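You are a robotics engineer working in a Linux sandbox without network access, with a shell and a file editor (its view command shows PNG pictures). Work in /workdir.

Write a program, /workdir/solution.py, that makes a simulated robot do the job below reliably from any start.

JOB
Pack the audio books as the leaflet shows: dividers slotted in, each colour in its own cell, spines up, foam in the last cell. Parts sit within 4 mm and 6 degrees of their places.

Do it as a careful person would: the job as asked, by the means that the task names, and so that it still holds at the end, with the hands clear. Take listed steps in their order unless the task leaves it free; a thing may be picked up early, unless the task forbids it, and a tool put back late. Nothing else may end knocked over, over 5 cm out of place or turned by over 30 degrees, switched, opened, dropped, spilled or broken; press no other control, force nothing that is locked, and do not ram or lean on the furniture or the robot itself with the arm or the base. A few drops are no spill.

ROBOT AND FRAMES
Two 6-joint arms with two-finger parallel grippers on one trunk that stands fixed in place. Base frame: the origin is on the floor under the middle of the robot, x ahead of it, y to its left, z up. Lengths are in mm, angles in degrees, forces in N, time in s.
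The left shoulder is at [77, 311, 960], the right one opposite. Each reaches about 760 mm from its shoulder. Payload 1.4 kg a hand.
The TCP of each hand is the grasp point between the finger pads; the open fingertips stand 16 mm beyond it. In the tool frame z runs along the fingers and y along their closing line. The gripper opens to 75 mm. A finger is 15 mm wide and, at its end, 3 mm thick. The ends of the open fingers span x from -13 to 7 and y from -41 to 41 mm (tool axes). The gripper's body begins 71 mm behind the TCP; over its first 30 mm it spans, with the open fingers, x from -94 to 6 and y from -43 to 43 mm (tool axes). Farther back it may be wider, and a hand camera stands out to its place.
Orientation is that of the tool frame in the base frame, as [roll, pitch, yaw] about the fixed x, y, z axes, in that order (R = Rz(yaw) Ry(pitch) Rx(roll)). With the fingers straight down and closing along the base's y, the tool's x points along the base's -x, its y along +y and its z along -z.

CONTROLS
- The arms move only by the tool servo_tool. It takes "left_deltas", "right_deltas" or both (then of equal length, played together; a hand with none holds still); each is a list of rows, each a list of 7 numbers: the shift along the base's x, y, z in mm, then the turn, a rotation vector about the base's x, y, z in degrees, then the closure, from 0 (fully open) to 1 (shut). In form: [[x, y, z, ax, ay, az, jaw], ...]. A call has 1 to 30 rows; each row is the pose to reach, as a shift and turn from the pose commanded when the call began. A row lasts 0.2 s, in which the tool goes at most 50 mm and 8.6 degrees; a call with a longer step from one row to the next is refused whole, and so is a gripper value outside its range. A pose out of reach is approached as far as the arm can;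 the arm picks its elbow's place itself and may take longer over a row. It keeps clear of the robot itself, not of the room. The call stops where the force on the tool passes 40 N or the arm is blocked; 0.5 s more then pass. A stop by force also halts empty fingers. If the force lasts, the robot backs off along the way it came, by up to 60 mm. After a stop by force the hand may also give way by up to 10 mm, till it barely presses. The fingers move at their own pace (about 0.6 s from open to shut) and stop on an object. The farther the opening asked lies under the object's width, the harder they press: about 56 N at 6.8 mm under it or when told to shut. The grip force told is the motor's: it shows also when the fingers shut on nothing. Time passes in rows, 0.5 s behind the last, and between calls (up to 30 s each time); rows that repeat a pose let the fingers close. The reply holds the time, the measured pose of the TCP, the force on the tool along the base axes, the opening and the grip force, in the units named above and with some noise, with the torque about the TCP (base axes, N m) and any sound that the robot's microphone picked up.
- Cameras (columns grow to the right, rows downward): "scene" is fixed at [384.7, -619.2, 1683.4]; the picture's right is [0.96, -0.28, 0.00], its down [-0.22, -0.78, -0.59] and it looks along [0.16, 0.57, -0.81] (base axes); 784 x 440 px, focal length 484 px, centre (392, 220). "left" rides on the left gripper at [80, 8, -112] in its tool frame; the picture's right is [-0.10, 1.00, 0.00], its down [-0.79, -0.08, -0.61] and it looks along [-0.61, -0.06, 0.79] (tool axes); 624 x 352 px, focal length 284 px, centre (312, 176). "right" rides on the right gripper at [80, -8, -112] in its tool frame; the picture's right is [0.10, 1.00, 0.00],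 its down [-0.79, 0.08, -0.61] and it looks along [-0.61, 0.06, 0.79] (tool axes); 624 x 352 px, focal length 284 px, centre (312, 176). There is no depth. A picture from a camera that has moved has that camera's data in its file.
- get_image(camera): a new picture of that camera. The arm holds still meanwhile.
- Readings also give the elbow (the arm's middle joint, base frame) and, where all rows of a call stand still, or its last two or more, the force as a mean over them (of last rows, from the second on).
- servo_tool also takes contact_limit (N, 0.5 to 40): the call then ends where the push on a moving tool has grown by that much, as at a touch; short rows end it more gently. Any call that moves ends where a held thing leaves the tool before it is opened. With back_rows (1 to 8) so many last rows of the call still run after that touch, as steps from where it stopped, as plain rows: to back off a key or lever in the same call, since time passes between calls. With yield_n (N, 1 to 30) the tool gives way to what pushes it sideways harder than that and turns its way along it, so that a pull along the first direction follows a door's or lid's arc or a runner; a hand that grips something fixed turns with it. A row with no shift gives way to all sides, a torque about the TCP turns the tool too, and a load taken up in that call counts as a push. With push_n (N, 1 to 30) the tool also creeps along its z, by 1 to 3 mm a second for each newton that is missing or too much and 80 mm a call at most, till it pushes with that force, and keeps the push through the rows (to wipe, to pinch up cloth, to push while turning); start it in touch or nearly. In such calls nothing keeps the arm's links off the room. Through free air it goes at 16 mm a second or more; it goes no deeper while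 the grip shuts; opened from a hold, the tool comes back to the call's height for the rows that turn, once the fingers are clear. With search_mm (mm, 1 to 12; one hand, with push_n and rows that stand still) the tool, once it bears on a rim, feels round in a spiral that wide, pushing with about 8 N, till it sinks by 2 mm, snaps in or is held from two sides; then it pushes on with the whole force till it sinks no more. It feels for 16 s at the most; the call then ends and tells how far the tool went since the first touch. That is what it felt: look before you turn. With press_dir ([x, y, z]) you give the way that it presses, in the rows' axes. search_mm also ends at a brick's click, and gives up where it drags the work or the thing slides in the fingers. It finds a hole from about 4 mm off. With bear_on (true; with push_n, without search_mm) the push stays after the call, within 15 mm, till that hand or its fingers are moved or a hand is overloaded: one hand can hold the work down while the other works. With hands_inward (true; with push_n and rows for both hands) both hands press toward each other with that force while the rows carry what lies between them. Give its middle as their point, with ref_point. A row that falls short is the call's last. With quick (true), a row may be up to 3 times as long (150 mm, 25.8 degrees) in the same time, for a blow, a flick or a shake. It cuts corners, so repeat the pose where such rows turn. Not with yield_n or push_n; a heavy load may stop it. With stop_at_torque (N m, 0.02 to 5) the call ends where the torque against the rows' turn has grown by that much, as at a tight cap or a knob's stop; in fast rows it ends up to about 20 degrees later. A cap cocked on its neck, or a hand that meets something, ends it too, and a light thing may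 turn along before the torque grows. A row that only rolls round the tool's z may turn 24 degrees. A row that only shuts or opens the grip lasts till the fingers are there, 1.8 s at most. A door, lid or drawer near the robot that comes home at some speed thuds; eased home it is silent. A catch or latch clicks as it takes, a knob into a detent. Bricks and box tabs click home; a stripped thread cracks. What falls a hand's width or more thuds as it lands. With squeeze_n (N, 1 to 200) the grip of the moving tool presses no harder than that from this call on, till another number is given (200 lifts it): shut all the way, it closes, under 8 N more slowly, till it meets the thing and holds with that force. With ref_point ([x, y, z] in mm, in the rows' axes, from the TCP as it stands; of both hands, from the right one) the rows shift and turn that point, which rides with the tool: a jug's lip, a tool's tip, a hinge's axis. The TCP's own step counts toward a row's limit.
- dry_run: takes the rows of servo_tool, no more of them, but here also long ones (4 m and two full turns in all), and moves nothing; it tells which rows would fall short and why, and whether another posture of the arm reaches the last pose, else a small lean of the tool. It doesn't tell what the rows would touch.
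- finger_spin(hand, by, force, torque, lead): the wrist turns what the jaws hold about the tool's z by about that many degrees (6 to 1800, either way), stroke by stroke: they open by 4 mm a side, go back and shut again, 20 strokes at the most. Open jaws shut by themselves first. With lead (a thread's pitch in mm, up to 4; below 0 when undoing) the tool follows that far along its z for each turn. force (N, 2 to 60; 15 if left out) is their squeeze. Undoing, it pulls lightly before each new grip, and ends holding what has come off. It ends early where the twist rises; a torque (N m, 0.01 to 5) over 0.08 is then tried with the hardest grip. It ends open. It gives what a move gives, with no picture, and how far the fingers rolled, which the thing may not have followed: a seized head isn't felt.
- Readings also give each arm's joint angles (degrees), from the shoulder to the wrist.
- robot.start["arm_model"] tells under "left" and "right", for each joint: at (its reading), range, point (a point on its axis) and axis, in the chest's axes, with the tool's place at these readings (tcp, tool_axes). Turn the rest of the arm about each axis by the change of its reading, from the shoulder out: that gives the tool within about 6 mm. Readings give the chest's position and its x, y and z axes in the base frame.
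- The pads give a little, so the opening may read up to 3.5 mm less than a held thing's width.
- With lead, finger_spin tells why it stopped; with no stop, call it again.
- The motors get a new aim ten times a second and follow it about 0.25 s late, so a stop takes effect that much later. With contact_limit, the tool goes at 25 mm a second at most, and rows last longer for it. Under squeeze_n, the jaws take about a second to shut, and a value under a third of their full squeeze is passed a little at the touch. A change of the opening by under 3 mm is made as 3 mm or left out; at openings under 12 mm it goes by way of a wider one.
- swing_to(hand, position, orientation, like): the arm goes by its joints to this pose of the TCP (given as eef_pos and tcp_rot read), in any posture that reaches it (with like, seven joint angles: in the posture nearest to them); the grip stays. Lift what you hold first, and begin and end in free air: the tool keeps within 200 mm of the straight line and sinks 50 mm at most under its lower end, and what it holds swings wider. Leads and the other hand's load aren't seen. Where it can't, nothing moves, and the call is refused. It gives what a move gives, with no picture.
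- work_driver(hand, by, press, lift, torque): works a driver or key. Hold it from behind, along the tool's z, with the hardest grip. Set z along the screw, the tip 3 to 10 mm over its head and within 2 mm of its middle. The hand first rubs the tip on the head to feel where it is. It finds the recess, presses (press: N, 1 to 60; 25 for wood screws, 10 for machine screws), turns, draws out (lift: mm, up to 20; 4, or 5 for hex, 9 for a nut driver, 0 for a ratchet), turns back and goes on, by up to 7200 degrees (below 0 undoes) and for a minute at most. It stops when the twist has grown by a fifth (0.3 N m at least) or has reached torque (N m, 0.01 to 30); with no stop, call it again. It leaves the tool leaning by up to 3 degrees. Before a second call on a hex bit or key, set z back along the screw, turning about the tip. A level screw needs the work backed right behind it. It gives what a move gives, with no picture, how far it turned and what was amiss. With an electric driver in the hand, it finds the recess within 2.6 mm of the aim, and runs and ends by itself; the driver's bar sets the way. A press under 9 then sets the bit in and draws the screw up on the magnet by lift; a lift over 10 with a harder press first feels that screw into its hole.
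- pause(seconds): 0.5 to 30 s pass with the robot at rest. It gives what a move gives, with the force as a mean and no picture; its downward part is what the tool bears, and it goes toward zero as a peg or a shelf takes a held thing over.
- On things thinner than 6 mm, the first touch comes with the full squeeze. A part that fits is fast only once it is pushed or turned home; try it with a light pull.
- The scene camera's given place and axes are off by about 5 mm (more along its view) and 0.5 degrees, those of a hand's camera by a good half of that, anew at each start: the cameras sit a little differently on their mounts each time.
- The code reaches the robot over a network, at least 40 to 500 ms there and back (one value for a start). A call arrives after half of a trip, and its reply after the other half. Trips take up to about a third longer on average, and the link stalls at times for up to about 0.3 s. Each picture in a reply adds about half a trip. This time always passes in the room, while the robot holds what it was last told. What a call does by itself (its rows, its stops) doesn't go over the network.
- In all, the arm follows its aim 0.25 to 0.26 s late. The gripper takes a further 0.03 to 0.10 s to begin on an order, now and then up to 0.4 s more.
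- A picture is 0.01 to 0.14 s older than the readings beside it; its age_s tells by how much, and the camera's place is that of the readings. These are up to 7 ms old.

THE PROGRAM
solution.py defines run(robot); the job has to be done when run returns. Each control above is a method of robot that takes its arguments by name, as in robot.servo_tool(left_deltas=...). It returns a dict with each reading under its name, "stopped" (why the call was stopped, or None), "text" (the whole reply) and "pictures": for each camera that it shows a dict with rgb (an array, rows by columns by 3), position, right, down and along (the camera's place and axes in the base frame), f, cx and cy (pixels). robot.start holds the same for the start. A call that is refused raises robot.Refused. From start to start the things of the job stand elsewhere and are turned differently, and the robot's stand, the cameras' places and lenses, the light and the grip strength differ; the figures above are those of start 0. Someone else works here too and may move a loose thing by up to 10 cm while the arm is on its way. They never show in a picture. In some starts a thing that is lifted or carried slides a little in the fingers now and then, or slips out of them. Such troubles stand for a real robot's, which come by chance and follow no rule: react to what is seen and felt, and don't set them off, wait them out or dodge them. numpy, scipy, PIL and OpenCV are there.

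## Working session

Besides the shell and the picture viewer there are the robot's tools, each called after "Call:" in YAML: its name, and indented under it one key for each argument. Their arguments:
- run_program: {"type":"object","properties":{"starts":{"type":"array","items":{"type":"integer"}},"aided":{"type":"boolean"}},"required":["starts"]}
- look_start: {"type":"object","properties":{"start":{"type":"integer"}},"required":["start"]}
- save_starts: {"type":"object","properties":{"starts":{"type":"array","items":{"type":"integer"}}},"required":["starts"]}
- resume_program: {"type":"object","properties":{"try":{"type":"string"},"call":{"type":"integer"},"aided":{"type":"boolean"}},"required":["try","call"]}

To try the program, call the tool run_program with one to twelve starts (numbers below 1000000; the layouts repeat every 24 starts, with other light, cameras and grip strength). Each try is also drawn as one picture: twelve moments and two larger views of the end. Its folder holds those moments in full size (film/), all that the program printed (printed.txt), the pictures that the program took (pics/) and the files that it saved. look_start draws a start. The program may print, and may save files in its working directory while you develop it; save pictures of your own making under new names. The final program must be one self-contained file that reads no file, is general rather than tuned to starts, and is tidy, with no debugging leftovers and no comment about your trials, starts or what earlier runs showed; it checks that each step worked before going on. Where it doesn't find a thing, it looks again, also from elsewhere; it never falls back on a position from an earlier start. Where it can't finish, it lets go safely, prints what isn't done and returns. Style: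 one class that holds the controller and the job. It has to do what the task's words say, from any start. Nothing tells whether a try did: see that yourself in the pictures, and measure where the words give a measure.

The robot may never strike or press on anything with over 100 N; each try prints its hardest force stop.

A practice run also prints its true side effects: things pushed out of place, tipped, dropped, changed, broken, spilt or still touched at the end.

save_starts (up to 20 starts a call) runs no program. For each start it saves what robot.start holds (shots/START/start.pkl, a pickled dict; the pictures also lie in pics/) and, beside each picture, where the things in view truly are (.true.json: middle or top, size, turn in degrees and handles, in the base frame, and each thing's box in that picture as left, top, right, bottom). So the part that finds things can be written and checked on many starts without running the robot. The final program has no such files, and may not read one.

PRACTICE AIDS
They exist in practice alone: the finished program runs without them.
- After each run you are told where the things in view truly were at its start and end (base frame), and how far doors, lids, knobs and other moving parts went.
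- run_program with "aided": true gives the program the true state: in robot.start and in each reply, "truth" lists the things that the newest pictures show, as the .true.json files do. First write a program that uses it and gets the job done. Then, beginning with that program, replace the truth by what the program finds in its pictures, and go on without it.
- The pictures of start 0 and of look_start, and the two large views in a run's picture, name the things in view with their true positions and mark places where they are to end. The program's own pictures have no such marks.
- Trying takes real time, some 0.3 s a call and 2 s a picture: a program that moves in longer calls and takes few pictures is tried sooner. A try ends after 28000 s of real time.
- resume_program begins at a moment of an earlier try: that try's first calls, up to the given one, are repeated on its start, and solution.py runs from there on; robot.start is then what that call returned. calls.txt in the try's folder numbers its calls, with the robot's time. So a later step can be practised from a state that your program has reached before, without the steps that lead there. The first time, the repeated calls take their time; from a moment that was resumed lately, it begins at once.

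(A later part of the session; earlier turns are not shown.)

```bash
cd /workdir && cat src/c_survey.py src/c_tsearch.py
```

```text
    # ------------------------------------------------------------ finding things

    def overview(self):
        """A scene picture of the whole work area, put together from several poses of the arms."""
        area = np.array([(x, y, TABLE + 30) for x in range(280, 800, 25) for y in range(-380, 500, 25)])
        whole = self.snap(self.scene)
        pixels = project(whole, apply(inverse(self.frame(self.scene)), area))
        for _ in range(4):
            unseen = pixels[look_up(whole.hidden[None], pixels)]
            if len(unseen) < 0.03 * len(area):
                break
            for arm in self.arms:
                if not look_up(self.arm_mask(whole, arm, self.frame(arm), arm.angles)[None], unseen).any():
                    continue
                options = [hand_pose((x, arm.side * y, 1010), arm.side * azimuth, tilt)
                           for x, y, azimuth, tilt in ((250, 480, 0, 0), (300, 130, -20, 0), (290, 300, 0, 0),
                                                       (480, 440, 0, 25), (480, 150, -20, 25))]
                hiding = [look_up(self.arm_mask(whole, arm, hand, self.solve(arm, hand)[0])[None], unseen).sum()
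                          for hand in options]
                self.travel(arm, self.within_reach(arm, options[np.argmin(hiding)]))
            view = self.snap(self.scene)
            fresh = whole.hidden & ~view.hidden
            whole.rgb[fresh], whole.hidden[fresh] = view.rgb[fresh], False
        return prepared(whole)

    @staticmethod
    def tint(view, kind):
        """How well each pixel's colour suits wood, foam, card or a cassette's colour."""
        rgb = blurred(view.rgb, 1)
        light = np.log(rgb.mean(2) / np.percentile(rgb[~view.hidden].mean(1), 85) + 0.01)
        shade, level, spread, give = LOOKS.get(kind) or (SHADES[kind], -0.4, 0.3, 0.9)
        miss = np.sum((hue(rgb) - hue(shade)) ** 2, axis=2) / spread ** 2 + ((light - level) / give) ** 2
        return 0.5 * np.exp(-0.5 * miss) * ~view.hidden

    def best_place(self, view, thing, xs, ys, yaws, tint=None, free=None):
        """Where a thing standing on the table fits a picture best, and how well."""
        places, scores = self.sweep(view, thing, xs, ys, yaws, tint)
        if free is not None:
            scores = np.where(free(places), scores, -1)
        x, y, yaw = places[scores.argmax()]
        return pose((x, y, TABLE), (0, 0, yaw)), scores.max()

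    def find_rack(self, view, arm):
        """Adds the rack on this arm's side, with the parts that stand in it."""
        cassettes, dividers = rack_slots(arm.side)
        full = np.vstack([rack_shape(arm.side)[:1]]
                         + [part_shape("cassette") + (x, y, BOARD) for x, y in cassettes]
                         + [part_shape("cross")[:1] + (x, y, BOARD) for x, y in dividers])
        rack = self.add_thing("rack", full, None, pose(), np.zeros(6))
        place, score = self.best_place(view, rack, range(300, 620, 4), arm.side * np.arange(130, 480, 4), (-4, 0, 4))
        self.reset(rack, None, place, STANDING * 10)
        rack.shape, rack.name, rack.lost = rack_shape(arm.side), arm.name + " rack", score < 0.15
        self.racks.append(rack)
        for x, y in cassettes:
            self.add_part("cassette", rack, (x, y, BOARD), (0.7, 0.5, 0.1, 0.4, 0.05, 0.3))
        for x, y in dividers:
            self.add_part("cross", rack, (x, y, BOARD), (1.0, 0.6, 0.1, 3.0, 0.05, 0.3))

    def add_part(self, kind, parent, position, spread):
        part = self.add_thing(kind, part_shape(kind), parent, pose(position), spread)
        part.colour, part.hues, part.grip, part.cell, part.spot, part.lanes = kind, [], None, None, None, (0, 0)
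        self.parts.append(part)
        return part

    def find_box(self, view):
        self.box = self.add_thing("box", box_shape(), None, pose(), np.zeros(6))
        place, score = self.best_place(view, self.box, range(330, 790, 6), range(-170, 260, 6), range(-90, 90, 4),
                                       self.tint(view, "box"))
        self.reset(self.box, None, place, STANDING * 10)
        self.box.lost = score < 0.35

    def check(self, view, holder):
        """Measures the box or a rack with what is in it."""
        if self.measure(view, self.family(holder)) < MATCH - 0.05:
            self.lose(holder)
            raise Trouble(f"the {holder.name} isn't where it was")

    def find_again(self, holder):
        """Looks around the last place of the box or a rack: in the scene picture, then with the hands' cameras."""
        x, y, yaw = self.ground(holder)
        around = np.arange(-130, 131, 5)
        whole = Record(kind=holder.kind, parent=None, place=pose(), states=self.certain, shape=np.vstack(
            [holder.shape] + [np.sort(apply(self.relative(part, holder), corners(part.shape)), axis=0)[None, [0, -1]]
                              for part in self.family(holder)[1:]]))
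        for arm in (None, *self.arms):
            if arm is not None:
                self.park(self.other(arm))
            view = self.overview() if arm is None else self.look_at(arm, np.array([x, y]), distance=380)
            place, _ = self.best_place(view, whole, x + around, y + around, yaw + np.arange(-45, 46, 3))
            self.reset(holder, None, place, STANDING * 8)
            try:
                self.check(view, holder)
                arm = self.nearest_arm(place[:, 3])
                self.park(self.other(arm))
                return self.check(self.look_at(arm, place[:, 3]), holder)
            except Trouble:
                self.back_off()
        self.reset(holder, None, pose((x, y, TABLE), (0, 0, yaw)), np.zeros(6))
        holder.lost = True
        raise Trouble(f"the {holder.name} isn't found")

    def find_holders(self):
        for holder in (*self.racks, self.box):
            if holder.lost:
                self.find_again(holder)

    def holder_under(self, place):
        """The rack or box over which a pose lies, if any."""
        return next((holder for holder in (*self.racks, self.box)
                     if clearance(self.ground(holder), footprint(holder.shape), (*place[:2, 3], 0), (0, 0)) < 0), None)

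    def find_foam(self, view):
        """Finds the foam block standing on the table or on a rack. If it isn't seen, it is searched for later."""
        def free(places):
            return np.min([clearance(places, footprint(self.foam.shape), self.ground(other), footprint(other.shape))
                           for other in [self.box] + self.parts[:-1]], axis=0) > -8

        place, score = self.best_place(view, self.foam, range(300, 800, 5), range(-300, 380, 5),
                                       range(-90, 90, 10), self.tint(view, "foam"), free)
        rack = self.holder_under(place)
        self.reset(self.foam, None, moved(place, (0, 0, BOARD * bool(rack))), (8, 8, 2, 0.1, 0.1, 6))
        self.attach(self.foam, rack)
        if score < 0.3:
            self.lose(self.foam)

    def note_colours(self, view):
        solids = [(self.relative(thing, view.camera), thing.shape) for thing in self.known()]
        length, thickness, height = SIZES["cassette"]
        spine = [(x, y, height) for x in np.linspace(4 - length / 2, length / 2 - 4, 20) for y in (-5, -2, 2, 5)]
        ends = [(end * length / 2, y, z) for end in (-1, 1) for y in (-4, 0, 4) for z in np.linspace(25, height - 4, 10)]
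        for part in self.parts:
            if part.kind == "cassette":
                points = apply(self.relative(part, view.camera), spine + ends)
                points = points[points[:, 2] > 25]
                depth = cast(np.zeros(3), points / points[:, 2:], solids)[0]
                pixels = project(view, points[np.abs(depth - points[:, 2]) < 1])
                column, row = np.rint(pixels[look_up(~view.hidden[None], pixels)]).astype(int).T
                part.hues += list(hue(view.rgb[row, column]))

    def sort_colours(self):
        """Names the cassettes' colours, two of each. Lettering and glare make many samples pale."""
        cassettes = [part for part in self.parts if part.kind == "cassette"]
        names, costs = list(SHADES) * 2, []
        for part in cassettes:
            if len(part.hues) < 20:
                raise Trouble("a cassette's colour isn't seen")
            hues = np.array(part.hues)
            strong = np.median(hues[np.argsort(np.linalg.norm(hues, axis=1))[len(hues) // 2:]], axis=0)
            costs.append([np.sum((strong - hue(SHADES[name])) ** 2) for name in names])
        for part, column in zip(cassettes, linear_sum_assignment(costs)[1]):
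            part.colour, part.name = names[column], names[column] + " cassette"

    def comb_evidence(self, view, part):
        """How much better the comb's shape fits a divider than a cross divider's."""
        matches = []
        for kind in ("comb", "cross"):
            part.shape = part_shape(kind)
            matches.append(self.fit(view, [part], least=np.inf))
        return np.nan_to_num(matches[0] - matches[1])

    def survey(self):
        """Finds everything in the scene picture, then lets each hand learn its errors on it."""
        self.mean, self.covariance = (each.copy() for each in self.prior)
        self.things, self.parts, self.racks = [], [], []
        view = self.overview()
        for arm in self.arms:
            self.find_rack(view, arm)
        self.find_box(view)
        self.find_holders()
        self.foam = self.add_part("foam", None, (0, 0, 0), np.zeros(6))
        self.find_foam(view)
        if self.fit(view, self.standing(), least=0.3) >= 0.3:
            self.note_colours(view)
        votes = {part: 0.0 for part in self.parts if part.kind == "cross"}
        for arm, rack in zip(self.arms, self.racks):
            self.park(self.other(arm))
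            x, y, _ = self.ground(rack)
            seen = 0
            for ahead, inward, height, azimuth, tilt in ((-115, 0, 250, 0, 0), (-90, 120, 200, -25, 8),
                                                         (-40, 190, 220, 15, 15), (0, 60, 210, 60, 20)):
                view = self.look_from(arm, hand_pose((x + ahead, y - arm.side * inward, TABLE + height),
                                                     -arm.side * azimuth, tilt))
                if self.measure(view, self.standing()) >= MATCH:
                    seen += 1
                    self.note_colours(view)
                    for part in votes:
                        votes[part] += self.comb_evidence(view, part) if part.parent is rack else 0
            if seen < 2:
                raise Trouble(f"the {arm.name} hand's camera doesn't recognise the table")
        comb = max(votes, key=votes.get)
        comb.kind, comb.colour, comb.shape = "comb", "comb", part_shape("comb")
        for part in votes:
            part.name = part.kind + " divider"
        self.sort_colours()


    # ------------------------------------------------------------ searching for a part that has fallen or was moved

    def search(self, part):
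        """Looks for a part around its last place, then all over the table."""
        last = self.frame(part)
        elsewhere = [self.ground(holder) + (ahead, 0, 0) for ahead in (0, 190) for holder in (*self.racks, self.box)]
        for number, centre in enumerate([last[:3, 3], last[:3, 3], *elsewhere]):
            if self.locate(part, self.search_views(part, centre), centre, heading(last), 85 if number else 45):
                return self.attach(part, self.holder_under(self.frame(part)))
        self.reset(part, None, last, np.zeros(6))
        part.lost = True
        raise Postponed(f"the {part.name} isn't found")

    def search_views(self, part, centre):
        """Pictures of a place from three sides, in which the known things are recognised."""
        arm, views = self.nearest_arm(centre), []
        self.park(self.other(arm))
        for turn in np.array([-55, 55, 0, -30, 30]) + self.random.uniform(-8, 8, 5):
            view = self.look_at(arm, centre, turn)
            if not self.measure(view, self.standing()) < MATCH - 0.05:
                view.camera = Record(kind="camera", name=arm.name, parent=None, place=self.frame(arm.camera),
                                     states=self.certain)
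                views.append(view)
            if len(views) == 3:
                return views
        for holder in (*self.racks, self.box):
            if holder.match < MATCH:
                self.lose(holder)
        raise Trouble(f"the things around the {part.name} aren't where they were")

    def add_evidence(self, view, part):
        """Adds to a view the depth of the known things, and the colour and edges that they don't explain."""
        things, shape = self.standing(), view.hidden.shape
        rows, columns = np.mgrid[:shape[0]:2, :shape[1]:2]
        rays = np.c_[(np.c_[columns.ravel(), rows.ravel()] - view.centre) / view.focal, np.ones(rows.size)]
        hits = cast(np.zeros(3), rays, [(self.relative(thing, view.camera), thing.shape) for thing in things])
        depth, solid, face = (cv2.resize(each.reshape(rows.shape), shape[::-1], interpolation=cv2.INTER_NEAREST)
                              for each in (np.minimum(hits[0], 2000), hits[1], hits[2]))
        view.depth = (depth + np.array([-4 if thing in self.parts else 5 for thing in things])[solid]) * ~view.hidden
        view.tint = 2 * self.tint(view, part.colour)
        for number in np.unique(solid[~view.hidden]):
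            region = (solid == number) & ~view.hidden
            view.tint[region] -= min(np.percentile(view.tint[region], 80), 0.85)
        view.tint = np.maximum(view.tint, -0.1) - 0.15
        expected = cv2.morphologyEx((3 * solid + face).astype(np.int16), cv2.MORPH_GRADIENT, np.ones((3, 3))) > 0
        weight = 1 - 0.6 * np.minimum(2 * blurred(expected.astype(np.float32), 1.5), 1)
        view.novel = [np.minimum(maps, maps * weight) - 0.05 for maps in (view.coarse, view.fine)]

    def relief(self, centre):
        """Heights of the known things around a place, in 2 mm cells: of their cores, and with a margin."""
        heights = np.full((1, 300, 300), TABLE, np.float32)
        for thing in self.standing():
            for cuboid in thing.shape:
                points = apply(self.frame(thing), corners(cuboid[None]))
                cells, mask = np.rint((points[:, :2] - centre[:2]) / 2 + 150), np.zeros((300, 300), np.uint8)
                cv2.fillConvexPoly(mask, cv2.convexHull(cells.astype(np.int32)), 1)
                heights[0] = np.maximum(heights[0], mask * points[:, 2].max())
        maps = np.array([cv2.erode(heights[0], np.ones((7, 7))), cv2.dilate(heights[0], np.ones((5, 5)))])
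        return Record(maps=maps - TABLE, corner=centre[:2] - 300)

    @staticmethod
    def gaps_below(relief, size, places):
        """How far a block is above the cores and above the margins of what is under it."""
        points = edge_points(np.outer((-0.5, 0.5), size)[None], 7).point.astype(np.float32)
        points = points @ places[:, :3, :3].swapaxes(1, 2).astype(np.float32) + places[:, None, :3, 3]
        cells = (points[..., :2] - relief.corner) / 2
        return [np.min(points[..., 2] - look_up(relief.maps, cells, layer), axis=1) - TABLE for layer in (0, 1)]

    def pose_scores(self, views, size, places, fine=False):
        """How well a block of this size suits the views at each pose of its middle, by colour and by edges."""
        faces, edges = face_points(size, 16), edge_points(np.outer((-0.5, 0.5), size)[None], 13)
        scores = np.zeros(len(places))
        for view in views:
            matrices = (inverse(self.frame(view.camera)) @ places).astype(np.float32)
            turns, shifts = matrices[:, :3, :3].swapaxes(1, 2), matrices[:, None, :3, 3]
            eyes = -shifts @ matrices[:, :3, :3]
            points = faces.point.astype(np.float32) @ turns + shifts
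            pixels, depths = project(view, points), np.maximum(points[..., 2], 100)
            areas = np.maximum(np.sum((eyes - faces.point) * faces.area, axis=2), 0) * view.focal ** 2 / depths ** 3
            seen = depths < look_up(view.depth[None], pixels)
            scores += np.sum(seen * areas * look_up(view.tint[None], pixels), axis=1) / 15
            points = edges.point.astype(np.float32) @ turns + shifts
            pixels = project(view, points)
            tangents = project(view, points + edges.along.astype(np.float32) @ turns) - pixels
            layers = direction_layer(tangents.reshape(-1, 2) @ [[0, 1], [-1, 0]]).reshape(len(places), -1)
            outline = ((eyes - edges.point) * edges.normals > 0).sum(2)
            seen = (points[..., 2] < look_up(view.depth[None], pixels)) * np.array([0, 1, 0.4])[outline]
            scores += 13 * np.sum(seen * np.linalg.norm(tangents, axis=2)
                                  * look_up(view.novel[int(fine)], pixels, layers), axis=1)
        return scores

    def drawn_poses(self, relief, size, centre, yaw, spread, count=4000):
        """Random poses of a block's middle around a place, resting on whatever is there."""
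        def mixed(shares, *choices):
            return np.choose(self.random.choice(len(shares), count, p=shares), choices)

        anyhow, about = self.random.uniform(-90, 90, (3, count)), self.random.normal(size=(3, count))
        angles = np.c_[mixed((0.3, 0.3, 0.4), 0, 90, anyhow[0]),
                       mixed((0.5, 0.45, 0.05), 0, 10 * about[1], anyhow[1]),
                       mixed((0.3, 0.3, 0.4), yaw + 2 * about[2], yaw + 15 * about[2], anyhow[2])]
        around = mixed((0.3, 0.7), 12, spread)[:, None] * self.random.normal(size=(count, 2))
        places = poses(np.c_[centre[:2] + around, np.zeros(count)], Rotation.from_euler("xyz", angles, degrees=True))
        places[:, 2, 3] = -mixed((0.6, 0.4), *self.gaps_below(relief, size, places))
        return places

    def likeliest_pose(self, views, size, centre, yaw, spread):
        """The pose of a block's middle and its score: the best of many drawn ones, improved step by step."""
        relief = self.relief(centre)
        places = [self.drawn_poses(relief, size, centre, yaw, spread) for _ in range(10)]
        scores = np.concatenate([self.pose_scores(views, size, part) for part in places])
        places = np.vstack(places)[np.argsort(-scores)]
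        for step, kept in zip(np.geomspace(7, 0.5, 16), np.geomspace(200, 20, 16).astype(int)):
            noise = step * self.random.normal(size=(kept, 30, 6)) * (self.random.uniform(size=(kept, 30, 6)) < 0.5)
            noise[:, 0], noise = 0, noise.reshape(-1, 6)
            trials = np.repeat(places[:kept], 30, axis=0) @ poses(
                noise[:, :3], Rotation.from_rotvec(noise[:, 3:] * 2 / size[[2, 0, 0]]))
            cores, margins = self.gaps_below(relief, size, trials)
            trials[:, 2, 3] += np.maximum(-cores - 3, 0) - np.maximum(margins - 3, 0)
            scores = self.pose_scores(views, size, trials, step < 1.3).reshape(kept, -1)
            places = trials[np.arange(kept) * 30 + scores.argmax(1)][np.argsort(-scores.max(1))]
        return places[0], scores.max()

    def locate(self, part, views, centre, yaw, spread):
        """Finds a part's pose in the views, and which of its long edges is its top."""
        size = np.array(SIZES[part.kind])
        for view in views:
            self.add_evidence(view, part)
        middle, score = self.likeliest_pose(views, size, centre, yaw, spread)
        ways = [middle @ pose(turn=(roll, 0, 0)) @ pose((0, 0, -size[2] / 2)) for roll in (0, 180)]
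        place = max(ways, key=lambda way: self.marks_seen(part, views, way) + 0.3 * way[2, 2])
        self.reset(part, None, place, (2, 2, 2, 2, 1, 1))
        matches = [self.fit(view, [part]) for view in views]
        part.lost = not (np.sum(np.nan_to_num(matches)) > 1.15 and score > 110)
        return not part.lost

    def marks_seen(self, part, views, place):
        """How much the picture on a cassette's face, or a divider's slots, stand out where this pose has them."""
        length, thickness, height = SIZES[part.kind]
        plain = [(x, z) for x in np.linspace(3 - length / 2, length / 2 - 3, 12) for z in (3, height - 3)]
        marks = {"cassette": itertools.product(range(15, 47, 5), range(12, 60, 6)), "foam": plain,
                 "comb": itertools.product((-PITCH, 0, PITCH), range(28, 46, 2)),
                 "cross": itertools.product((0,), range(3, 22))}[part.kind]
        marks, contrasts = list(marks), [0]
        for view in views:
            matrix = inverse(self.frame(view.camera)) @ place
            eye = apply(inverse(matrix), (0, 0, 0))
            face, colours = np.sign(eye[1]), []
            for spots in (plain, marks):
                points = apply(matrix, [(face * x, face * thickness / 2, z) for x, z in spots])
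                pixels = project(view, points)
                column, row = np.rint(pixels[points[:, 2] < look_up(view.depth[None], pixels)]).astype(int).T
                colours.append(view.features[row, column])
            if min(map(len, colours)) > 6:
                unlike = np.linalg.norm(colours[1] - np.median(colours[0], axis=0), axis=1)
                contrasts.append(np.tanh(unlike / 0.6).mean() * abs(eye[1]) / np.linalg.norm(eye))
        return sum(contrasts) * (part.kind != "foam")
```

```bash
cd /workdir && cat src/d_move.py src/e_box.py
```

```text
    # ------------------------------------------------------------ moving

    PLAY = np.array([0.2, 0.86, 0.47, 0.36, 0.35, 0.28])  # how far a moving joint trails its command
    SAG = np.array([0, -0.14, 0, -0.1, 0, 0])
    JITTER = np.array([0.14, 0.3, 0.6, 0.54, 0.26, 0.26])  # smaller steps get only a part of the lead

    def send(self, arm, aims, pace=40.0, rest=1, **options):
        """Runs through commanded poses in straight lines and rests some rows. Returns False if one was out of reach."""
        rows, last = [], arm.command
        for aim in aims:
            step = offset(last, aim).reshape(2, 3)
            count = int(np.max(np.linalg.norm(step, axis=1) / (pace, min(6.5, pace / 2)))) + 1
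            rows += [moved(last, *step * k / count) for k in range(1, count + 1)]
            last = aim
        rows += [last] * rest
        for first in range(0, len(rows), 30):
            batch = rows[first:first + 30]
            reply = self.robot.servo_tool(**self.deltas(arm, batch), **options)
            for each in self.arms:
                self.take_reading(each, reply)
            arm.command = batch[-1]
            if reply["stopped"]:
                arm.command, arm.trim = arm.reading, np.zeros(6)
            load = self.load(arm)
            if load and ("left the tool" in reply["text"] or arm.width < 0.4 * arm.held):
                self.lose(load)
                raise Trouble(f"the {load.name} slipped out of the fingers")
            if reply["stopped"]:
                raise Trouble(f"the {arm.name} hand ran into something")
            if "as far as" in reply["text"]:
                self.anchor(arm)
                return False
        return True

    def anchor(self, arm):
        """After a row that fell short, the commanded pose isn't known. This commands one just within reach."""
        arm.command, arm.trim = moved(arm.reading, 6 * self.inward(arm, arm.reading)), np.zeros(6)
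        turn = Rotation.from_matrix(arm.command[:3, :3]).as_euler("xyz", degrees=True)
        try:
            self.take_reading(arm, self.robot.swing_to(hand=arm.name, position=arm.command[:3, 3].tolist(),
                                                       orientation=turn.tolist(), like=arm.posture))
        except self.robot.Refused:
            arm.command = arm.reading

    @staticmethod
    def inward(arm, hand):
        """The level direction from a hand's pose to its shoulder."""
        way = (arm.pivots[0] - hand[:3, 3]) * (1, 1, 0)
        return way / np.linalg.norm(way)

    @staticmethod
    def deltas(arm, poses):
        closure = np.clip(1 - arm.opening / OPENING, 0, 1)
        rows = [[*offset(arm.command, each), closure] for each in poses]
        return {arm.name + "_deltas": np.round(rows, 3).tolist()}

    def drive(self, arm, aims, pace=40.0, rest=1):
        """Takes the hand through poses as they are read. Each joint is led by as much as it trails."""
        commands, last = [], arm.reading
        for aim in aims:
            rates = self.jacobian(arm, self.solve(arm, aim)[0])
            steps = np.linalg.lstsq(rates, offset(last, aim), rcond=None)[0]
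            lead = rates @ (self.SAG + self.PLAY * np.clip(steps / self.JITTER, -1, 1)) + arm.trim
            commands += [moved(each, lead[:3], lead[3:]) for each in (last, aim)]
            last = aim
        return self.send(arm, commands, pace, rest)

    def shift(self, arm, step, pace=8.0):
        self.drive(arm, [moved(arm.reading, step)], pace)

    def set_jaws(self, arm, opening, **options):
        arm.opening = opening
        self.send(arm, [arm.command], **options)

    def travel(self, arm, goal, opening=OPENING):
        """Goes to a true pose: up to a safe height, across, and down. An empty hand takes this opening."""
        if not self.load(arm):
            arm.opening = opening
        start, end, aims = self.frame(arm), self.as_read(arm, goal), []
        if np.abs(offset(start, goal) * (1, 1, 0, 2, 2, 2)).max() > 22:
            ends = [self.as_read(arm, self.lifted(arm, hand)) for hand in (start, goal)]
            first, last = (self.solve(arm, aim)[0] for aim in ends)
            for angles in np.linspace(first, last, 2 + int(np.abs(last - first).max() / 30))[1:-1]:
                hand = self.true_pose(arm, angles, self.chain(arm, angles)[0], self.mean[arm.states])
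                aims.append(self.as_read(arm, self.lifted(arm, hand)))
            low = [self.headroom(arm, hand) > 5 for hand in (start, goal)]
            aims = ends[:1] * int(low[0]) + aims + ends[1:] * int(low[1])
        for skipped in range(len(aims) + 1):
            arrived = self.drive(arm, aims[skipped:] + [end], rest=5)
            if arrived or self.headroom(arm, self.frame(arm)) > 20 + SLIDE * bool(self.load(arm)):
                break
        miss = offset(arm.reading, end)
        if np.abs(miss).max() > (45 if arrived else 25):
            raise Trouble(f"the {arm.name} hand can't go where it should")
        if arrived and np.abs(miss).max() > 7:
            arm.command = moved(arm.command, -miss[:3], -miss[3:])
            self.drive(arm, [end], rest=3)

    def headroom(self, arm, hand):
        """How far this pose has to be raised for the hand and its load to pass over everything."""
        points = [apply(hand, np.vstack(hand_hulls(arm.opening)))]
        points += [apply(hand @ self.relative(part, arm), corners(part.shape)) - (0, 0, SLIDE)
                   for part in self.family(arm)[1:]]
        return CRUISE - np.vstack(points)[:, 2].min()

    def lifted(self, arm, hand):
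        """This pose at the safe height or above, and as much nearer as the arm needs there."""
        return self.within_reach(arm, moved(hand, (0, 0, max(self.headroom(arm, hand), 0))), spare=2)

    def rise(self, arm, least=0.0):
        """Goes up to the safe height, and at least this far. It goes straight as far as the arm can."""
        hand = self.frame(arm)
        height = max(self.headroom(arm, hand) + 5, least)
        if height > 5:
            self.glide(arm, [self.within_reach(arm, moved(hand, (0, 0, up)), spare=0)
                             for up in (min(0.8 * height, 50), height)], pace=12)

    def settle(self, arm, goal, across, other, point=(0, 0, 0)):
        """Corrects the hand in free air till a point of it is near its place: across the fingers, and otherwise."""
        target, scatter, trim = self.as_read(arm, goal), np.repeat((1.5, 0.3), 3), arm.trim
        for leeway in np.linspace(1, 2, 12):
            miss = np.abs(apply(inverse(target) @ arm.reading, point) - point) / (other, across, other)
            if max(miss.max(), np.abs(offset(arm.reading, target)[3:]).max() / 0.6) < leeway:
                return
            if not self.drive(arm, [target], pace=8):
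                break
            step = offset(arm.reading, target)
            arm.trim = np.clip(arm.trim + 0.7 * step - 0.5 * np.clip(step, -scatter, scatter), -5 * scatter, 5 * scatter)
        if np.abs(offset(arm.reading, target)).max() > 6:
            arm.trim = trim
            raise Trouble(f"the {arm.name} hand doesn't get to its place")

    def glide(self, arm, goals, pace=5.0):
        """Goes through true poses. Returns by how much the hand stays over the last one."""
        correction = self.as_read(arm, goals[-1]) @ inverse(goals[-1])
        self.drive(arm, [correction @ goal for goal in goals], pace)
        return self.frame(arm)[2, 3] - goals[-1][2, 3]

    def push(self, arm, goal, tolerance=0.0, point=(0, 0, 0), tries=4, pace=5.0):
        """Goes to a pose against resistance: each try adds to the command what is still missing."""
        target = self.as_read(arm, goal)
        for _ in range(tries):
            step = offset(arm.reading, target)
            self.send(arm, [moved(arm.command, step[:3], step[3:])], pace)
            if np.all(np.abs(apply(arm.reading, point) - apply(target, point)) < tolerance):
                break

    def wiggle(self, arm, point, shift, turn, sink):
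        """Circles and turns about a point of the hand, wider and wider, while bearing down."""
        centre, aims = apply(arm.reading, point), []
        for k in range(1, 15):
            size, angle = min(k / 10, (14 - k) / 2, 1), k * 2 * np.pi / 5
            step = (size * shift * np.cos(angle), size * shift * np.sin(angle), -sink * min(k / 3, 1))
            swivel = (0, 0, size * turn * np.sin(k * np.pi / 2))
            aims.append(pose(centre + step, swivel) @ pose(-centre) @ arm.reading)
        self.drive(arm, aims)

    def can_run(self, arm, goals):
        """Asks the robot whether the hand can pass through these true poses."""
        correction = arm.reading @ inverse(self.frame(arm))
        reply = self.robot.dry_run(**self.deltas(arm, [correction @ goal for goal in goals]))
        return "short" not in reply["text"]

    def room_for(self, points, ignored=None):
        """The least distance from these points to the table and to all things but one."""
        room = points[:, 2].min() - TABLE
        points = points[points[:, 2] < CRUISE + 30]
        for thing in self.standing():
            if thing is not ignored and len(points):
                local = apply(inverse(self.frame(thing)), points)[:, None]
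                gaps = np.maximum(thing.shape[:, 0] - local, local - thing.shape[:, 1])
                room = min(room, gaps.max(2).min())
        return room

    def other(self, arm):
        return self.arms[arm is self.arms[0]]

    def nearest_arm(self, point):
        return min(self.arms, key=lambda arm: (bool(self.load(arm)), np.linalg.norm(arm.pivots[0, :2] - point[:2])))

    def within_reach(self, arm, hand, spare=6):
        """This pose in the air, drawn as much nearer as the arm needs, and lower where it is high up."""
        for _ in range(20):
            if self.reaches(arm, hand, spare):
                break
            hand = moved(hand, 10 * self.inward(arm, hand) - (0, 0, 4 * (self.headroom(arm, hand) < -30)))
        return hand

    def look_from(self, arm, hand):
        self.travel(arm, self.within_reach(arm, hand))
        return self.snap(arm.camera)

    def look_at(self, arm, point, turn=0.0, distance=300.0):
        """A picture of a place, with the hand turned aside from the arm's direction."""
        x, y = point[:2] - arm.pivots[0, :2]
        tilt = np.clip((np.hypot(x, y) - 430) / 8, 0, 35) + abs(turn) / 5
        hand = hand_pose((*point[:2], TABLE + 25), np.degrees(np.arctan2(y, x)) + turn, tilt)
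        hand = hand @ pose((0.42 * distance - 80, 0, 112 - 0.91 * distance))
        return self.look_from(arm, moved(hand, (0, 0, max(self.headroom(arm, hand) + 20, 0))))

    def stand_by(self, arm, part=None, visited=None):
        """Takes a hand beside the box, from where its camera sees a face of the part that the other one packs.

        It is parked instead if the other hand is too near that post, or is about to visit a point too near it.
        """
        spot = part.spot * (1, 0.6) if part else (0, 0)
        azimuth = -arm.side * (48 if part and part.kind == "comb" else 88)
        post = pose((*apply(self.frame(self.box), (*spot, 0))[:2], TABLE), (0, 0, azimuth))
        post = self.within_reach(arm, post @ hand_pose((-228, 0, 235), 0, 32))
        busy = [self.frame(self.other(arm))[1, 3]] + ([] if visited is None else [visited[1]])
        if min(arm.side * (post[1, 3] - np.array(busy))) < 175:
            self.park(arm)
        elif np.abs(offset(self.frame(arm), post)).max() > 25:
            self.travel(arm, post)

    def park(self, arm):
        place = hand_pose((270, arm.side * 440, 1000))
        if np.abs(offset(self.frame(arm), place)).max() > 25:
            self.travel(arm, place)

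    def back_off(self):
        """Takes both hands straight up, out of whatever they are in."""
        for arm in self.arms:
            if self.load(arm) is self.box is not None:
                self.lose(self.box)
            if arm.opening == 0 and not self.load(arm):
                self.set_jaws(arm, min(max(arm.width, arm.held) + 16, OPENING))
            self.rise(arm)

    def persist(self, step, *arguments, tries=4):
        """Runs a step, and after trouble backs off and runs it again."""
        for attempt in range(1, tries + 1):
            try:
                if attempt > 1:
                    self.back_off()
                return step(*arguments)
            except (Trouble, self.robot.Refused) as trouble:
                if attempt == tries or isinstance(trouble, Postponed):
                    raise Trouble(str(trouble)) from None
                print("Trying again:", trouble)

    # ------------------------------------------------------------ bringing the box within reach

    def work_place(self):
        """Between the racks, as near the robot and its middle as the room there allows."""
        left, right = (self.ground(rack) for rack in self.racks)
        spare = RACK_HALF[1] + BOX_HALF[1] + 18
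        return np.array([max((left[0] + right[0]) / 2 - 45, 410), np.clip(0, right[1] + spare, left[1] - spare), 0])

    def box_route(self, goal):
        """Poses that take the box to the goal, clear of other things and no farther out than it stands."""
        start, count = self.ground(self.box), 4000
        shares = np.sort(self.random.uniform(size=(count, 2, 1)), axis=1)
        detours = self.random.normal(size=(count, 2, 3)) * (35, 30, 15) * np.linspace(0, 1.3, count)[:, None, None]
        nodes = [np.tile(start, (count, 1)), *(start + shares * (goal - start) + detours).swapaxes(0, 1),
                 np.tile(goal, (count, 1))]
        ways = np.concatenate([np.linspace(a, b, 8, axis=1) for a, b in zip(nodes, nodes[1:])], axis=1)
        gaps = np.min([clearance(ways, BOX_HALF, self.ground(thing), footprint(thing.shape))
                       for thing in self.standing() if thing.parent is None and thing is not self.box], axis=0)
        turn = np.radians(ways[..., 2])
        extent = np.abs(np.cos(turn)) * BOX_HALF[0] + np.abs(np.sin(turn)) * BOX_HALF[1]
        far, near = ways[..., 0] + extent, ways[..., 0] - extent
        beyond = np.maximum(far - np.maximum(far[:, :1], far[:, -1:] + 40),
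                            np.minimum(near[:, :1], near[:, -1:]) - near)
        lengths = np.linalg.norm(np.diff(ways, axis=1) * (1, 1, 2), axis=2)
        tolls = 1 + np.maximum(30 - gaps, 0) ** 2 / 50 + np.maximum(beyond, 0) ** 2 / 10
        best = np.sum(tolls[:, 1:] * lengths, axis=1).argmin()
        run = np.r_[0, np.cumsum(lengths[best])]
        marks = np.linspace(0, run[-1], int(run[-1] / 35) + 2)
        route = np.transpose([np.interp(marks, run, column) for column in ways[best].T])
        return [pose((x, y, TABLE), (0, 0, yaw)) for x, y, yaw in route]

    def wall_grip(self, poses):
        """The hand and its grip on a wall with which the box gets farthest along these poses."""
        middle = np.array(BOX_HALF) - (WALL + LINER) / 2
        spots = [(x, side * middle[1], 0) for x in (-75, -25, 25, 75) for side in (-1, 1)]
        spots += [(side * middle[0], y, 90) for y in (-58, -20, 20, 58) for side in (-1, 1)]
        options = []
        for arm, (x, y, way), back in itertools.product(self.arms, spots, (0, 180)):
            for tilt in (10, 20, 30, 38, 45):
                grip = hand_pose((x, y, RIM - 24 + finger_drop(tilt)), way + back, tilt)
                if self.load(arm) or not self.reaches(arm, moved(poses[0] @ grip, (0, 0, 55))):
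                    continue
                steps = len(list(itertools.takewhile(
                    lambda place: self.reaches(arm, moved(place @ grip, (0, 0, 25))), poses)))
                options.append((steps - tilt / 60 - np.hypot(x, y) / 100, steps, arm, grip))
        for _, steps, arm, grip in sorted(options, key=lambda option: -option[0])[:40]:
            hands = [place @ grip for place in poses[:steps]]
            swept = [apply(hand, hand_points(44)) for hand in hands[::2] + hands[-1:]]
            if (steps > 1 and self.room_for(np.vstack(swept), self.box) > 5
                    and self.can_run(arm, [moved(hands[0], (0, 0, 55)), *hands, moved(hands[-1], (0, 0, 55))])):
                return arm, grip, steps
        return None

    def bring_box(self, leeway):
        """Slides the box to the work place, with as many grips as that takes and as its walls allow."""
        for _ in range(6):
            self.find_holders()
            if abs(self.ground(self.box)[2]) > 90 and self.label_side is None:
                self.reframe(self.box, pose(turn=(0, 0, 180)))
            goal = self.work_place()
            if np.all(np.abs(self.ground(self.box) - goal) < leeway):
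                return
            poses = self.box_route(goal)
            choice = self.wall_grip(poses)
            if choice is None:
                return
            arm, grip, steps = choice
            self.park(self.other(arm))
            self.slide_box(arm, grip, poses[:steps])

    def slide_box(self, arm, grip, poses):
        self.travel(arm, moved(poses[0] @ grip, (0, 0, 55)), 44)
        self.check(self.snap(arm.camera), self.box)
        hand = self.frame(self.box) @ grip
        self.settle(arm, moved(hand, (0, 0, 34)), 3, 4)
        if self.glide(arm, [hand]) > 12 or not abs(self.close(arm) - WALL - LINER) < 4:
            self.lose(self.box)
            raise Trouble("the fingers missed the box's wall")
        self.attach(self.box, arm)
        grip, middle = inverse(self.box.place), self.box.place[:3, 3]
        for place in poses[1:]:
            self.push(arm, place @ grip, 4, middle, tries=5 if place is poses[-1] else 1, pace=10)
        x, y, yaw = self.ground(self.box)
        self.reset(self.box, None, pose((x, y, TABLE), (0, 0, yaw)), STANDING * 7)
        self.drive(arm, [arm.reading])
        self.set_jaws(arm, 44)
        self.rise(arm, 60)
        self.check(self.look_from(arm, hand_pose((x - 90, y + arm.side * 40, TABLE + 215), -arm.side * 10, 12)), self.box)

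    def read_label(self):
        """Notes on which end of the box its grey label is: -1 for the one that faces the robot."""
        self.bring_box(leeway=(9, 9, 3))
        arm = self.arms[0]
        self.stand_by(self.other(arm))
        x, y, yaw = self.ground(self.box)
        view = self.look_from(arm, hand_pose((x - 120, y + 20, TABLE + 170), yaw, 8))
        self.check(view, self.box)
        warmth = []
        for ys in (np.linspace(-35, 35, 15), np.r_[-80:-58:3, 58:80:3]):
            points = [(-BOX_HALF[0], y, z) for y in ys for z in range(26, 40, 3)]
            pixels = project(view, apply(self.relative(self.box, arm.camera), points))
            warmth.append(np.median(look_up(hue(view.rgb).sum(2)[None], pixels)))
        self.label_side = -1 if warmth[0] < warmth[1] - 0.2 else 1
```

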